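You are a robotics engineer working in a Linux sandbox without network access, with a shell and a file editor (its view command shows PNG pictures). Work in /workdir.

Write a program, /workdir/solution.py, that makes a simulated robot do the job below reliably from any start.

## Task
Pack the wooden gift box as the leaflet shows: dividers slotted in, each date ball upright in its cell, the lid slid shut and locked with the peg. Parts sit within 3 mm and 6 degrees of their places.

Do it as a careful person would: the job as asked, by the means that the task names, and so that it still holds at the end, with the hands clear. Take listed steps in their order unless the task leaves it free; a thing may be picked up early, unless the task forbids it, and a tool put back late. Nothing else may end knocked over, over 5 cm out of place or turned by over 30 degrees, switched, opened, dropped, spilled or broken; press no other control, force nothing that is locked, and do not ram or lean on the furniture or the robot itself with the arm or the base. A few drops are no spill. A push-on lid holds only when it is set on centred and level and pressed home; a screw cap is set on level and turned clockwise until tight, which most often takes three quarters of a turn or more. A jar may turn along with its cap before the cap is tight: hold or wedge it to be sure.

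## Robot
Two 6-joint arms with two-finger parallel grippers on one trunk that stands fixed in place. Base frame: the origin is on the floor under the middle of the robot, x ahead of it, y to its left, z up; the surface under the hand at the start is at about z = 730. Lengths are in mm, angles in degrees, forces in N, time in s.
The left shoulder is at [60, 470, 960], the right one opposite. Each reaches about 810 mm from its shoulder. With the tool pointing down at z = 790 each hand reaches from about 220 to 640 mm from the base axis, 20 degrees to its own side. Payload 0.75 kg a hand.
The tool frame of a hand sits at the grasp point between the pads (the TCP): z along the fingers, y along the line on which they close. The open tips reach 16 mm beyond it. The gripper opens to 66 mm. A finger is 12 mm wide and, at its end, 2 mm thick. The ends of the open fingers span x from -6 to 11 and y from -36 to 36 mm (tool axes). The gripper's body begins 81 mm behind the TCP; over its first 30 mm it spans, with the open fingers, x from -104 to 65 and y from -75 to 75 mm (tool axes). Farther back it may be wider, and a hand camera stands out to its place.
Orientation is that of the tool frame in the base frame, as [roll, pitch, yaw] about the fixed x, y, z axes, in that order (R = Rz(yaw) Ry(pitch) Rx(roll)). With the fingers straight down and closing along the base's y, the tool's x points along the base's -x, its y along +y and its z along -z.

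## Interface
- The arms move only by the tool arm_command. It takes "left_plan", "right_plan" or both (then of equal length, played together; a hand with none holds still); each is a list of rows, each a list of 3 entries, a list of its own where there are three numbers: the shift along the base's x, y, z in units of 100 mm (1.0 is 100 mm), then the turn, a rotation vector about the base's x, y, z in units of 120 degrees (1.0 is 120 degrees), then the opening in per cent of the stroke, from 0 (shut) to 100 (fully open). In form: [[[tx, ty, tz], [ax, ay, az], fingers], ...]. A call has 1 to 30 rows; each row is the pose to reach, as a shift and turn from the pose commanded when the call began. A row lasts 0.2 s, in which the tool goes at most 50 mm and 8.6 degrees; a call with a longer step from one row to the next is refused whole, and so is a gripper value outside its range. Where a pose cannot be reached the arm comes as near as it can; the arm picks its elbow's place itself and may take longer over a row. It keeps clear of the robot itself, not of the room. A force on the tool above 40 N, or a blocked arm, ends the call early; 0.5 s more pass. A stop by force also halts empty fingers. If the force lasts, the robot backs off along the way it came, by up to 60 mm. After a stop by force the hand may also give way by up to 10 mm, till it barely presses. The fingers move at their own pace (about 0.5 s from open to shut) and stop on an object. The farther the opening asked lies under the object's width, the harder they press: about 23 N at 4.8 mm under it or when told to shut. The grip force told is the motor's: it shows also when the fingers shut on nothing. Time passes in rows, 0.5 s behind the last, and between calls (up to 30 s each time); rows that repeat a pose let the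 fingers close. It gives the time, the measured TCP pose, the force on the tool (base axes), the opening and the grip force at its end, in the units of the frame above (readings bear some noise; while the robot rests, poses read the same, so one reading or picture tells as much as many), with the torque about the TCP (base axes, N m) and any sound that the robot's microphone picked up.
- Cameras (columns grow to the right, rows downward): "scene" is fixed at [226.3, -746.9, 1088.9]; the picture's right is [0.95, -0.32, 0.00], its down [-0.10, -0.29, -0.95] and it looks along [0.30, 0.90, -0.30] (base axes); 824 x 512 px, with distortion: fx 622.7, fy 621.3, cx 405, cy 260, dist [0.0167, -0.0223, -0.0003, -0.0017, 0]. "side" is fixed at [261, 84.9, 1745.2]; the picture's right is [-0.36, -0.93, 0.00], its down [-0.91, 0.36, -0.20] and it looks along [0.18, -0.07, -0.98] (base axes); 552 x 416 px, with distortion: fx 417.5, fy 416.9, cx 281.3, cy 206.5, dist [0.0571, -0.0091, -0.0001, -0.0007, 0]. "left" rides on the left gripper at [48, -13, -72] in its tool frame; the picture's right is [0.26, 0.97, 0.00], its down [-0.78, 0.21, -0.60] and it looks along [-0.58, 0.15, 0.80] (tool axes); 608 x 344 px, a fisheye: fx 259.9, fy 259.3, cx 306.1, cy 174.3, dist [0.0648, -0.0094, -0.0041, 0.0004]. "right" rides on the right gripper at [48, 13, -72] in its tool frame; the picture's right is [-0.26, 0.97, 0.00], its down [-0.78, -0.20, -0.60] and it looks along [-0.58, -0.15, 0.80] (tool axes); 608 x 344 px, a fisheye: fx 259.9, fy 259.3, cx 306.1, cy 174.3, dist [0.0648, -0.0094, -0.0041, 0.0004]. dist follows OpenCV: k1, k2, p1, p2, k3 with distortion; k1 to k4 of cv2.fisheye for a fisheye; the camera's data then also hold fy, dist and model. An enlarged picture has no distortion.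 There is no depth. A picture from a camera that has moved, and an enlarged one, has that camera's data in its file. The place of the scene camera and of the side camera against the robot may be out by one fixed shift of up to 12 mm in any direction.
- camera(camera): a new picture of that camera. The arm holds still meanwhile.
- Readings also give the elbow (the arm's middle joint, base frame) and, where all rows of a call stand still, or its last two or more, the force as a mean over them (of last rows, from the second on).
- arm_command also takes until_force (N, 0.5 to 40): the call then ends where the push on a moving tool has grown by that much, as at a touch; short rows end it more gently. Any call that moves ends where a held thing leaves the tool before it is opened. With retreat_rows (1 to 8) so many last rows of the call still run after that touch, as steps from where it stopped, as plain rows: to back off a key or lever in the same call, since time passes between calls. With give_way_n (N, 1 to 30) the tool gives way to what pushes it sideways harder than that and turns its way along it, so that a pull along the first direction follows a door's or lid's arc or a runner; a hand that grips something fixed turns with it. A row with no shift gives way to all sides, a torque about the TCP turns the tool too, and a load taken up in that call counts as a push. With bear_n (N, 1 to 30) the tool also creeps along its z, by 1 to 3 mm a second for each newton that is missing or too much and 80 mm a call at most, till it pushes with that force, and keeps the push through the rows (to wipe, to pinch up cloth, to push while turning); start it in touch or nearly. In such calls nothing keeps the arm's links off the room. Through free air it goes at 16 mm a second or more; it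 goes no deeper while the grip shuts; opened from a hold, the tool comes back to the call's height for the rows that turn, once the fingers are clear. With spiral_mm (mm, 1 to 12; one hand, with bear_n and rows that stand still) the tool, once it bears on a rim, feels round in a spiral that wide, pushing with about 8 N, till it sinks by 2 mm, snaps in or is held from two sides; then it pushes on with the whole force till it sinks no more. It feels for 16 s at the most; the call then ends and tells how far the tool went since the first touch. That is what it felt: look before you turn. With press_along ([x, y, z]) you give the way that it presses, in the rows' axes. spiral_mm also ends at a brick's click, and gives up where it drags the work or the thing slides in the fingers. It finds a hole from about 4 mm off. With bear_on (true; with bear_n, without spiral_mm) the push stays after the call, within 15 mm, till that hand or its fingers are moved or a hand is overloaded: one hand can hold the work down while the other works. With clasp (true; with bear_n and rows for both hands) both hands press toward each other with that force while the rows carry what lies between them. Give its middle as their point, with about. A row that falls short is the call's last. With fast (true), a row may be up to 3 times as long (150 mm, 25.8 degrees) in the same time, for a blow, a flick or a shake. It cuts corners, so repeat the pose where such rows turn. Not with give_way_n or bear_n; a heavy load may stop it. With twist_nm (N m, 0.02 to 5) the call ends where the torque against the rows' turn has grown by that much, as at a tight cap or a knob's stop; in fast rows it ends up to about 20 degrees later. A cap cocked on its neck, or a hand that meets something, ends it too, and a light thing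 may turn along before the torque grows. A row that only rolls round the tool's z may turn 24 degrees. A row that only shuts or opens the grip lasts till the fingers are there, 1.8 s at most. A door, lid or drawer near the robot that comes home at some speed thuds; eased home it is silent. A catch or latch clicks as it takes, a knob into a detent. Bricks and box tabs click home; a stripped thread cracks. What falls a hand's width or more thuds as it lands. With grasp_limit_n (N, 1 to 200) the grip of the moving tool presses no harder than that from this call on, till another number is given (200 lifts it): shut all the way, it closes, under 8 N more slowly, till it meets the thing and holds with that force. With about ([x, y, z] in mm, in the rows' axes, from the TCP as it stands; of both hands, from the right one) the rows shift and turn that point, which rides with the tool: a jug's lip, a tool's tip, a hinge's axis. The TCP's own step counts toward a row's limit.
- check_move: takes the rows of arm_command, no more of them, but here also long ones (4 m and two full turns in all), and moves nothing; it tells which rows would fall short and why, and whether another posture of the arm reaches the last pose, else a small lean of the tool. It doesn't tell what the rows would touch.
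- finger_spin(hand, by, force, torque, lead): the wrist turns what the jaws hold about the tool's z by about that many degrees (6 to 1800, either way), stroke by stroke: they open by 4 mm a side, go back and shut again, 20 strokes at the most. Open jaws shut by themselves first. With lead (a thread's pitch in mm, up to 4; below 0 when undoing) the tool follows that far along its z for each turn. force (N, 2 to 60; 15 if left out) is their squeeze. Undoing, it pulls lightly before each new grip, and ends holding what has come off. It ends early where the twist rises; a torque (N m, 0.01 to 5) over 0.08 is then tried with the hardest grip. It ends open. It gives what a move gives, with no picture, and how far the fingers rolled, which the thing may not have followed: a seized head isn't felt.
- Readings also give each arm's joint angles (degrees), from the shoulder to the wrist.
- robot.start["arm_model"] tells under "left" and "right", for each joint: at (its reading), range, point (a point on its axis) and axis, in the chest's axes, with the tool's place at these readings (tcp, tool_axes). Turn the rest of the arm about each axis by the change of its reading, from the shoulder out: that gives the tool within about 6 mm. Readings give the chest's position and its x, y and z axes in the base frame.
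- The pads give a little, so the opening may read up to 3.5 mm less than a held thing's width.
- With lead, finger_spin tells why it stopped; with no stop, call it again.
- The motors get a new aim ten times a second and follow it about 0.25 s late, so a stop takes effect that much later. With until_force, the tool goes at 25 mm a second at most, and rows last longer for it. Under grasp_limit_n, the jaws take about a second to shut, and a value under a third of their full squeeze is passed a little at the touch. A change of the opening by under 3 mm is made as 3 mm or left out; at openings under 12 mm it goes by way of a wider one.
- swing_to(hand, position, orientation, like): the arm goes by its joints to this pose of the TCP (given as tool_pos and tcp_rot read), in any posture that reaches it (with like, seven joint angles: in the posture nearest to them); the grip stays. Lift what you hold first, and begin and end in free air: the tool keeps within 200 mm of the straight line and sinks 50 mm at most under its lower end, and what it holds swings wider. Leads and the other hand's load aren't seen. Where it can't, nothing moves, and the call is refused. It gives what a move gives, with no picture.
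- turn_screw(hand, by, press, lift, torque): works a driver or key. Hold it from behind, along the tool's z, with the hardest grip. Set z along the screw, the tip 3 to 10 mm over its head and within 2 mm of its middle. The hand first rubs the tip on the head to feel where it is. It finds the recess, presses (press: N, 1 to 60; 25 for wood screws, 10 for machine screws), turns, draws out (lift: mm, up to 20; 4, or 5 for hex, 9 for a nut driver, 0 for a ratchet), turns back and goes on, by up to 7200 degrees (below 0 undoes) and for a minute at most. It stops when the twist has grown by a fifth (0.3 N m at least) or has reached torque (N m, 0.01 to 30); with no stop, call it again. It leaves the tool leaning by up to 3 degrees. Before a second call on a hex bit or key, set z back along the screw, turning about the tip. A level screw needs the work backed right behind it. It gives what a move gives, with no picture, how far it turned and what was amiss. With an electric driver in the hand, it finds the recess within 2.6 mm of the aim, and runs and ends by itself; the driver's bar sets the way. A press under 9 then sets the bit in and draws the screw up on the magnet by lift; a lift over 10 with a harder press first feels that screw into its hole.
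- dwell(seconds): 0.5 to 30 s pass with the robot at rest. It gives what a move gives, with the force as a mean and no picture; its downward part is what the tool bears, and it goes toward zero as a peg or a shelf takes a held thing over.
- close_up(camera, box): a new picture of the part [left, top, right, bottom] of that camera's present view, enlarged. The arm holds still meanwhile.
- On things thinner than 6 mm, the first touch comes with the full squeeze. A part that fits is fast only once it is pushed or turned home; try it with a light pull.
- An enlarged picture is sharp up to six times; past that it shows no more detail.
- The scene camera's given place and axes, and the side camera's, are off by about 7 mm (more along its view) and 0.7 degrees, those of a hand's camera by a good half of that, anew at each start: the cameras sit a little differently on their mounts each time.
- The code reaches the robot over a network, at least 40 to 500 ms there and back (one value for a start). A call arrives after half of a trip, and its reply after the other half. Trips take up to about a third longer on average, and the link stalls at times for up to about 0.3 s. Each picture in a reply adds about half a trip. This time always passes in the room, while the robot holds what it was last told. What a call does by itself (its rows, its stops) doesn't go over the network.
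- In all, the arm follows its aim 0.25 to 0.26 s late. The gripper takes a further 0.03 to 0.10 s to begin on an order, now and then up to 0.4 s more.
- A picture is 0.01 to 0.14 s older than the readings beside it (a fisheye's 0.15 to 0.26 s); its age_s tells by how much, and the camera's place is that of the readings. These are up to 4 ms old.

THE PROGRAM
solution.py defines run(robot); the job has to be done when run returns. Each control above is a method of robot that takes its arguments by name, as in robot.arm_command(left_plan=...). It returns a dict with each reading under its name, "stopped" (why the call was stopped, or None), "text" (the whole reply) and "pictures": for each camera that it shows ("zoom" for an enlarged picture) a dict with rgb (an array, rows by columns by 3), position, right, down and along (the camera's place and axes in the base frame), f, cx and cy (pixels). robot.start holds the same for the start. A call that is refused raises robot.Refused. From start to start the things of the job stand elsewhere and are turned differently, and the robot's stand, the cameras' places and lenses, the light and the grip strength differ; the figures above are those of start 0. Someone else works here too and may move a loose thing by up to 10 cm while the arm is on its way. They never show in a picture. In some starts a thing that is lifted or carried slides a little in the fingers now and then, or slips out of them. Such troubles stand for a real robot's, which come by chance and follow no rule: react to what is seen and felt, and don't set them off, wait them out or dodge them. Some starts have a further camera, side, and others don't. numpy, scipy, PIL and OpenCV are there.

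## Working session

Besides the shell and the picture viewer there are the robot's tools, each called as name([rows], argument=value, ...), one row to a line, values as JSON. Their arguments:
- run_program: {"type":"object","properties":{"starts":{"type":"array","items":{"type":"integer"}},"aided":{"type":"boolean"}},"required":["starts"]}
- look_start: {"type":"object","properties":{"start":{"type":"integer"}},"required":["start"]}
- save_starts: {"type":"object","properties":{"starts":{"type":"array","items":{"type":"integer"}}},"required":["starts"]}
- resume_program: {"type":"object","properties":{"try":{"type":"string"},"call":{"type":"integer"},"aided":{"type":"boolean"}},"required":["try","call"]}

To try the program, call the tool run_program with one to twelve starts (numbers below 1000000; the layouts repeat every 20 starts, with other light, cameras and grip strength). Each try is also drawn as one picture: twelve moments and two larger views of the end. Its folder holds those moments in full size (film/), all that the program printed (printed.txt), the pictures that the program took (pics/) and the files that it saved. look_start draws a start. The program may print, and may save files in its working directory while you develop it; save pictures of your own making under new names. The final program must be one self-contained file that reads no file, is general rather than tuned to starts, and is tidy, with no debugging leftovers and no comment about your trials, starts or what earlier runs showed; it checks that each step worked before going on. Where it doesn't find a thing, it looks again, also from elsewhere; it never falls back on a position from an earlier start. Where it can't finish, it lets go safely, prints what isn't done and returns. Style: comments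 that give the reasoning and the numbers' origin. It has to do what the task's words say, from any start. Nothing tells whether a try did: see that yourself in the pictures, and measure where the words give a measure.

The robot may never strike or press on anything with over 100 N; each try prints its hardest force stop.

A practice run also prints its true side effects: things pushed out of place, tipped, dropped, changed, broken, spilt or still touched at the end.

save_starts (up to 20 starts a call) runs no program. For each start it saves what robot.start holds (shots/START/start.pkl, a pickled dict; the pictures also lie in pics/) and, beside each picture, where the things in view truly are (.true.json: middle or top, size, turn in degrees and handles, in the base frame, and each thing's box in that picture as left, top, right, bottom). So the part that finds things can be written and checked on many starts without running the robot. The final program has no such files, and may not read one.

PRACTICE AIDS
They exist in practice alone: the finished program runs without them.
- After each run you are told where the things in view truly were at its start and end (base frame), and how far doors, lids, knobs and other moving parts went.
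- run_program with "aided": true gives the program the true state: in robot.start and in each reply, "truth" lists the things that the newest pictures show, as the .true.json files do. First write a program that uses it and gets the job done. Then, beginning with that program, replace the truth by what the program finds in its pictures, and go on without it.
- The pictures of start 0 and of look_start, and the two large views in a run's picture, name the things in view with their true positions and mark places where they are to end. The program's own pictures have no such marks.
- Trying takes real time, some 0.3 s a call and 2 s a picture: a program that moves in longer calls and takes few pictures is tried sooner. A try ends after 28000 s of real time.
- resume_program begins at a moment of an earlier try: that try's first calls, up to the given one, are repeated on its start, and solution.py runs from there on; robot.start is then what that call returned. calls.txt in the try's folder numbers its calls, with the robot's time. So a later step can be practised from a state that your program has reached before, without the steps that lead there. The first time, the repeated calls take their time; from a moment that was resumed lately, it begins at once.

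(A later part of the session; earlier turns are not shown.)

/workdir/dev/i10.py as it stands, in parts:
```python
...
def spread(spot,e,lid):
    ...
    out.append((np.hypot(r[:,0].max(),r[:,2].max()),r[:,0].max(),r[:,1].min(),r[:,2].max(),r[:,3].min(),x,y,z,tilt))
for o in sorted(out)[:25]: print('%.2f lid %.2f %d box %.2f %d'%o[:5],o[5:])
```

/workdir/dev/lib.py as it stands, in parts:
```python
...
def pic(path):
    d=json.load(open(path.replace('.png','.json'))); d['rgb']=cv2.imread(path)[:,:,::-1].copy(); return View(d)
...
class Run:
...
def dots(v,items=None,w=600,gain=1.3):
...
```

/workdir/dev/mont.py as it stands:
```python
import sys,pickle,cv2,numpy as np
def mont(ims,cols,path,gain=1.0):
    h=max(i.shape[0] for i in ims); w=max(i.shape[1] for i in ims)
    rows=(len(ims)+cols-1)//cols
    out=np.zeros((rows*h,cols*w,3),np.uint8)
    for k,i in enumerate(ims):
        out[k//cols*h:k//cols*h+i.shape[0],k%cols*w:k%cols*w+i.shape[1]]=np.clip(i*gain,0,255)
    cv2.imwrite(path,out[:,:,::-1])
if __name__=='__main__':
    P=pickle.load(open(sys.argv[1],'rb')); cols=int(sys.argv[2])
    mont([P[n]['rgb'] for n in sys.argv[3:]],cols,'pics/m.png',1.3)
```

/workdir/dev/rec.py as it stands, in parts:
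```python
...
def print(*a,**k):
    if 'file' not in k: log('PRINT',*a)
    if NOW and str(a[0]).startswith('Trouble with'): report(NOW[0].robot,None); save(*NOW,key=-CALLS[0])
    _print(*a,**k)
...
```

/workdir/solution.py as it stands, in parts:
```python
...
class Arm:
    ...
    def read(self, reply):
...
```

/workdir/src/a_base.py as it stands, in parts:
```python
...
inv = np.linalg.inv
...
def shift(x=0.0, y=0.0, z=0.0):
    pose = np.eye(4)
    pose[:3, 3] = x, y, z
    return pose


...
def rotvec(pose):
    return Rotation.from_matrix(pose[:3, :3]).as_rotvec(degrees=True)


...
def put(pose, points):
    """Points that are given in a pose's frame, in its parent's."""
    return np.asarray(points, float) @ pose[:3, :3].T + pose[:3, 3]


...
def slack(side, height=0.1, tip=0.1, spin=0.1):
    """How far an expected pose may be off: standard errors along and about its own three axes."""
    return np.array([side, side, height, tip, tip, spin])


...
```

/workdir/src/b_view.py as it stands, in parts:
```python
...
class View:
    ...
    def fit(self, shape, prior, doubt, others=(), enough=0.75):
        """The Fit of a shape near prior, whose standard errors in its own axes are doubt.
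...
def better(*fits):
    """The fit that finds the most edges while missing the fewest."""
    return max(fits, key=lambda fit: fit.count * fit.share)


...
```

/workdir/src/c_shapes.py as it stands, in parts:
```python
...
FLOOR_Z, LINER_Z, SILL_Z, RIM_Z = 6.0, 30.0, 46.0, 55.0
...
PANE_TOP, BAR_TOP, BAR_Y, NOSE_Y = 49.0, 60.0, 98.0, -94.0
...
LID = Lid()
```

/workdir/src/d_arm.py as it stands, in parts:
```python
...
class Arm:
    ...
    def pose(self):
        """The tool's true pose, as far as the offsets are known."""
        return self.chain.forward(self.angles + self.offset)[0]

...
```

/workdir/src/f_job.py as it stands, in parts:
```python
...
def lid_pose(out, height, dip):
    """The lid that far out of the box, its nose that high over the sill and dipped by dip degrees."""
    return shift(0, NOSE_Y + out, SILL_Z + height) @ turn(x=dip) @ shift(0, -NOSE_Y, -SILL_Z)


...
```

```bash
cd /workdir/runs/068_start165; sed -n 535,590p calls.txt | awk '{printf "%s | ", $0; if (NR%4==0) print ""}'; echo; python3 - <<'E'
import glob,json
for f in sorted(glob.glob('pics/*.json')):
    n=int(f[5:8])
    if 560<=n<=665:
        d=json.load(open(f)); print(f[5:-5],[round(x) for x in d['position']],round(d['f']),end=' | ')
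E
```

```text
535 956.5 s arm_command | 536 958.7 s arm_command | 537 959.1 s camera | 538 964.5 s arm_command | 
539 968.1 s arm_command | 540 968.5 s close_up | 541 971.4 s arm_command | 542 971.7 s close_up | 
543 974.0 s arm_command | 544 974.4 s close_up | 545 976.8 s arm_command | 546 977.2 s close_up | 
547 979.4 s arm_command | 548 979.7 s close_up | 549 981.9 s arm_command | 550 982.3 s close_up | 
551 984.5 s arm_command | 552 984.9 s close_up | 553 987.0 s arm_command | 554 987.4 s close_up | 
555 989.7 s arm_command | 556 990.0 s close_up | 557 992.2 s arm_command | 558 992.6 s close_up | 
559 994.8 s arm_command | 560 995.2 s close_up | 561 997.3 s arm_command | 562 997.6 s close_up | 
563 1000.6 s arm_command | 564 1001.0 s close_up | 565 1004.1 s arm_command | 566 1004.5 s close_up | 
567 1008.4 s arm_command | 568 1008.7 s close_up | 569 1014.3 s arm_command | 570 1016.8 s arm_command | 
571 1018.2 s arm_command | 572 1020.6 s swing_to | 573 1022.9 s swing_to | 574 1027.5 s arm_command | 
575 1027.9 s camera | 576 1031.4 s arm_command | 577 1031.7 s camera | 578 1034.8 s arm_command | 
579 1036.5 s arm_command | 580 1038.2 s arm_command | 581 1039.8 s arm_command | 582 1041.5 s arm_command | 
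583 1043.1 s arm_command | 584 1045.2 s arm_command | 585 1047.0 s arm_command | 586 1049.3 s arm_command | 
587 1052.1 s arm_command | 588 1052.4 s camera | 589 1054.5 s arm_command | 590 1055.6 s swing_to | 

565_zoom [279, 82, 841] 340 | 567_zoom [278, 82, 842] 340 | 569_zoom [278, 80, 843] 340 | 572_zoom [279, 81, 844] 340 | 577_zoom [358, 188, 921] 341 | 579_zoom [364, 131, 921] 341 | 581_zoom [368, 73, 922] 341 | 583_left [489, 433, 985] 260 | 585_zoom [520, 398, 894] 341 | 588_zoom [519, 396, 848] 340 | 591_left [519, 396, 894] 260 | 594_zoom [368, -49, 918] 487 | 596_zoom [369, -49, 918] 487 | 599_zoom [369, -49, 919] 487 | 601_zoom [368, -48, 919] 487 | 603_zoom [369, -48, 919] 487 | 605_zoom [369, -48, 919] 487 | 607_zoom [369, -48, 919] 487 | 609_zoom [369, -48, 919] 487 | 611_zoom [369, -48, 919] 487 | 613_zoom [369, -48, 919] 487 | 615_zoom [369, -49, 919] 487 | 617_zoom [369, -49, 919] 487 | 619_zoom [369, -49, 919] 487 | 621_zoom [369, -49, 919] 487 | 623_zoom [369, -49, 919] 487 | 631_right [384, -126, 980] 260 | 633_right [276, -33, 904] 260 | 644_right [362, -146, 959] 260 | 650_zoom [367, -54, 925] 486 | 652_zoom [367, -54, 925] 486 | 654_zoom [367, -54, 925] 486 | 656_zoom [368, -54, 926] 486 | 658_zoom [368, -54, 926] 486 | 661_zoom [368, -54, 926] 486 | 665_zoom [364, -69, 926] 376 | 
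```

```bash
cd /workdir/dev; cat > i11.py <<'E'
from lib import *
R=Run('067_start156'); k=[k for k,d in enumerate(R.fits) if 'measure' in d['by'] and d['shape'][0]=='Lid'][1]; v0=R[k]
S=[o for o in v0.others if o[0].name=='box'][0][0]; B0=[o for o in v0.others if o[0].name=='box'][0][1]
rel=inv(v0.pose)@B0; ims=[]; lid=lid_pose(215,15,0); box=None
for n in (594,596,599,601,603,605,607,609,611,613,615,617,619,621,623):
    v=pic('/workdir/runs/068_start165/pics/%d_zoom.png'%n)
    prior=v.pose@rel if box is None else box
    f=better(*(v.fit(S,prior@shift(*e),slack(6,4,2,2),[(LID,prior@lid)]) for e in ([(0,0,0)] if box is not None else [(0,0,0),(12,0,0),(-12,0,0),(0,12,0),(0,-12,0)]))); box=f.pose
    g=better(*(v.fit(LID,box@shift(y=dy)@lid,[3,5,4,1,1,1],[(S,box)],enough=.9) for dy in (0,-10,-20,-35))); lid=inv(box)@g.pose
    print(n,'box %.2f'%f.share,box[:3,3].round(1),'lid %.2f %d'%(g.share,g.count),(put(lid,(0,NOSE_Y,SILL_Z))-(0,NOSE_Y,SILL_Z)).round(1),rotvec(lid).round(1),g.spread[:3].round(1))
    if n in (617,619,621,623): v.others=[(S,box)]; ims.append(dots(v,[(LID,g.pose)],w=480))
cv2.imwrite('/workdir/pics/x.png',np.hstack(ims)[:,:,::-1])
E
python3 i11.py
```

```text
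594 box 0.75 [376.7  44.4 741.9] lid 0.74 547 [  4.8 213.6  18.5] [-1.3 -1.   0.4] [0.1 0.3 0.1]
596 box 0.76 [376.6  44.3 742. ] lid 0.74 556 [ -1.5 194.9   6.3] [ 1.9  0.  -0.2] [0.1 0.2 0.1]
599 box 0.76 [376.7  44.4 741.9] lid 0.77 577 [ -0.5 193.4   7.7] [ 1.5 -0.3 -0.3] [0.1 0.2 0.1]
601 box 0.76 [376.4  44.6 742. ] lid 0.85 638 [  1.5 193.1   2.6] [ 0.8 -0.8 -0.1] [0.1 0.2 0.1]
603 box 0.76 [376.4  44.6 742. ] lid 0.85 637 [  1.4 193.3   2.6] [ 0.9 -0.8 -0.1] [0.1 0.2 0.1]
605 box 0.76 [376.4  44.6 742. ] lid 0.85 637 [  1.3 193.4   2.3] [ 0.7 -0.9  0.1] [0.1 0.2 0.1]
607 box 0.76 [376.5  44.6 742. ] lid 0.86 640 [  1.1 193.4   2.2] [ 0.5 -1.1  0.1] [0.1 0.2 0.1]
609 box 0.76 [376.4  44.6 742. ] lid 0.85 639 [  1.  193.8   2.4] [ 0.6 -0.9 -0.1] [0.1 0.2 0.1]
611 box 0.76 [376.4  44.6 742. ] lid 0.85 636 [  1.  193.5   2.4] [ 0.7 -0.9  0. ] [0.1 0.2 0.1]
613 box 0.75 [376.4  44.6 742. ] lid 0.86 643 [  1.  193.7   1.7] [ 0.7 -1.3 -0.1] [0.1 0.2 0.1]
615 box 0.75 [376.4  44.4 742. ] lid 0.85 635 [  0.8 193.5   1.5] [ 0.9 -1.5  0.2] [0.1 0.2 0.1]
617 box 0.74 [376.4  44.4 741.9] lid 0.84 627 [  0.5 194.8  -0.6] [ 1.  -0.2  0.1] [0.1 0.2 0.1]
619 box 0.74 [376.4  44.3 742. ] lid 0.86 647 [ -0.7 170.8  -0.4] [ 0.3 -0.1 -0.2] [0.1 0.2 0.1]
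621 box 0.49 [376.6  40.3 742.3] lid 0.92 608 [ -0.7 147.3   0.8] [-0.8 -0.2 -0.1] [0.  0.1 0.1]
623 box 0.50 [375.9  34.7 742.1] lid 0.85 567 [ -0.1 147.1   0.6] [-0.4 -0.2  0.1] [0.  0.1 0.1]
```

View /workdir/pics/x.png

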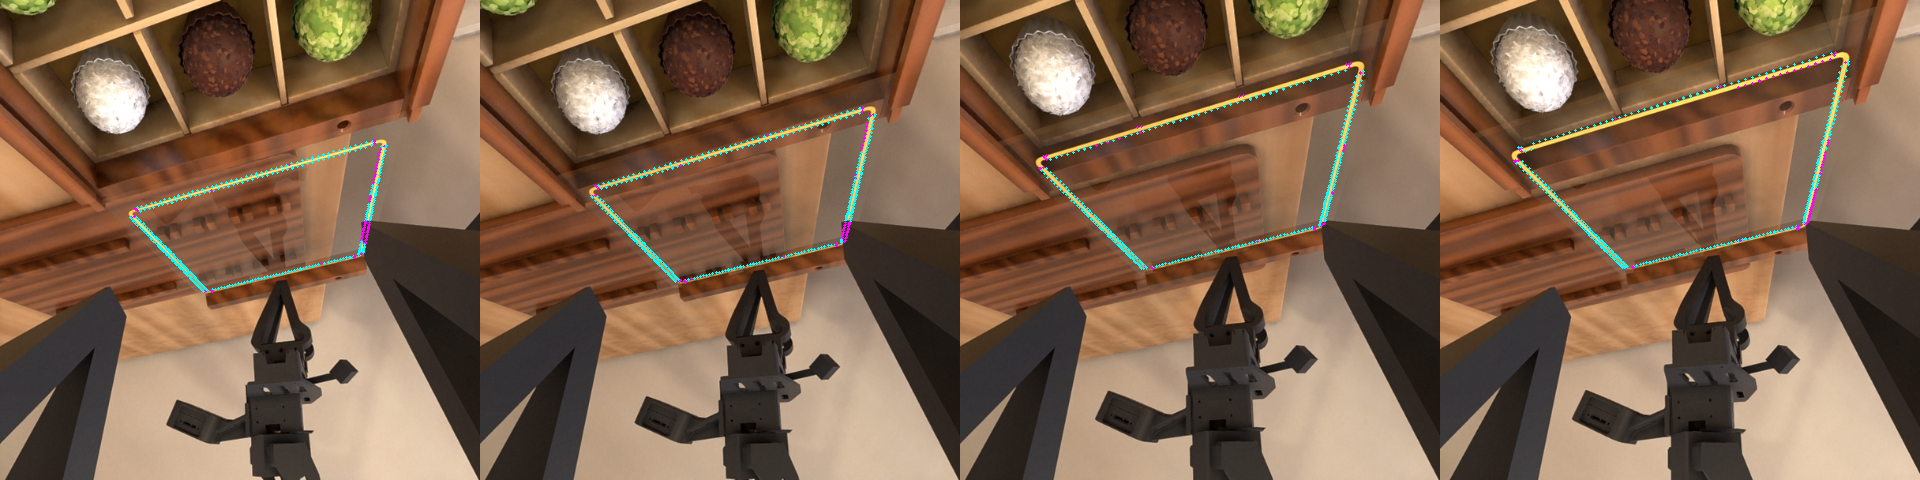

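```bash
cd /workdir/dev; cat > i12.py <<'E'
from lib import *
import re
R=Run('067_start156'); k=[k for k,d in enumerate(R.fits) if 'measure' in d['by'] and d['shape'][0]=='Lid'][1]; v0=R[k]
S=[o for o in v0.others if o[0].name=='box'][0][0]; B0=[o for o in v0.others if o[0].name=='box'][0][1]
v=pic('/workdir/runs/068_start165/pics/619_zoom.png'); prior=v.pose@inv(v0.pose)@B0
box=better(*(v.fit(S,prior@shift(*e),slack(6,4,2,2)) for e in [(0,0,0),(12,0,0),(-12,0,0),(0,12,0),(0,-12,0)])).pose
for n in (619,621,623):
    v=pic('/workdir/runs/068_start165/pics/%d_zoom.png'%n)
    f=better(*(v.fit(S,box@shift(y=-d),slack(3,1,.5,1),[(LID,box@shift(y=147-d))]) for d in range(0,40,5)))
    print(n,'%.2f'%f.share,(inv(box)@f.pose)[:3,3].round(1))
for s in (159,164,169,158):
    L=open('/workdir/runs/068_start%d/calls.txt'%s).read().split('\n'); print(s,[l.split()[0] for l in L if 'swing' in l])
    print('  whole pics:',[os.path.basename(f)[:-4] for f in sorted(glob.glob('/workdir/runs/068_start%d/pics/*t.png'%s))][10:])
E
python3 i12.py; cd ..; echo; grep -n -i -E "open\(|pickle|truth|debug|trial|earlier run|start [0-9]|imwrite|TODO" solution.py; grep -n "print(" solution.py; awk 'length>110' solution.py | wc -l; cmp solution.py runs/068_start169/solution.py && echo "file is the one that was tried"
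```

```text
619 0.74 [-0. -0.  0.]
621 0.71 [  0.3 -12.8   0.1]
623 0.69 [ -0.1 -14.4  -0.2]
159 ['1', '2', '512', '513', '518', '519']
  whole pics: ['045_left', '245_right', '274_right', '306_right', '341_right', '376_right', '406_right', '445_right', '474_right', '507_right', '547_left', '557_left', '567_left', '573_left', '583_left', '619_right']
164 ['1', '2', '15', '16', '17', '18', '258', '259', '264', '265']
  whole pics: ['044_right', '047_right', '051_left', '065_left', '278_right', '302_left', '317_right', '354_right', '383_right', '416_right', '450_right', '481_right', '512_right', '546_right', '578_right', '621_left', '633_left', '673_right']
169 ['1', '2', '592', '593', '598', '599']
  whole pics: ['043_left', '232_right', '278_right', '315_right', '343_right', '389_right', '415_right', '446_right', '475_right', '505_right', '585_left', '593_left', '636_right', '651_left', '659_right']
158 ['1', '2', '431', '432', '437', '438', '457', '458', '463', '464']
  whole pics: ['046_left', '228_right', '264_right', '293_right', '325_right', '365_right', '398_right', '429_right', '461_right', '482_left', '488_right', '509_left', '515_right', '546_right', '614_left', '626_left', '656_right']

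1988:            print(f"Trouble with {what}: {trouble}.")
2016:        print("Not done:", ", ".join(what for what, _ in steps))
0
file is the one that was tried
```

```bash
cd /workdir/dev; python3 - <<'E'
import cv2,numpy as np
T=[(159,'567_left'),(159,'583_left'),(164,'278_right'),(164,'317_right'),(169,'636_right'),(169,'659_right')]
ims=[]
for s,n in T:
    im=cv2.imread(f'/workdir/runs/068_start{s}/pics/{n}.png'); cv2.putText(im,f'{s} {n}',(10,30),0,.8,(255,255,255),2); ims.append(im)
cv2.imwrite('/workdir/pics/x.png',np.vstack([np.hstack(ims[i:i+2]) for i in (0,2,4)]))
E
```

```text
(no output)
```

View /workdir/pics/x.png

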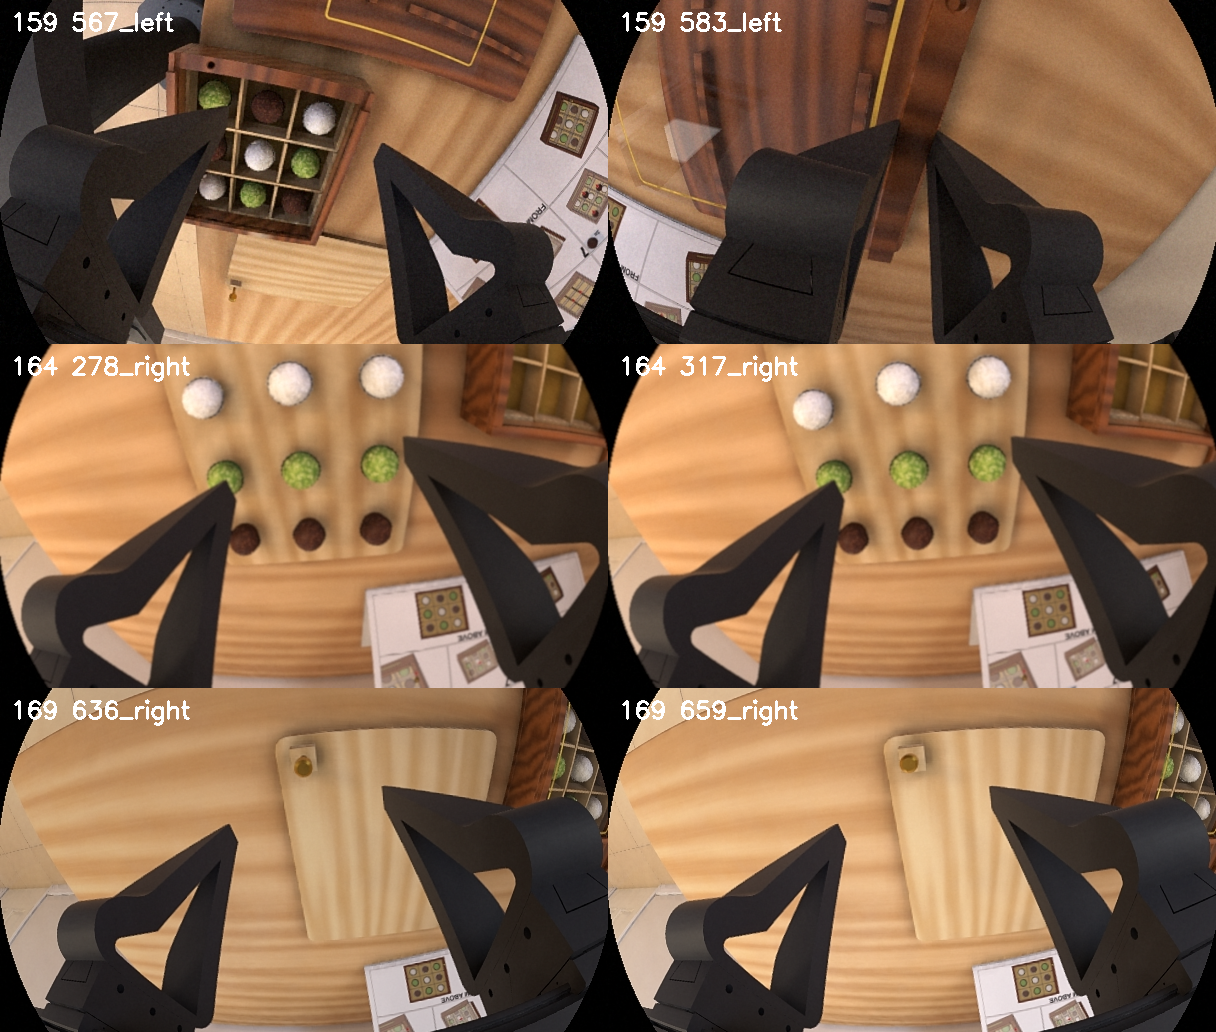

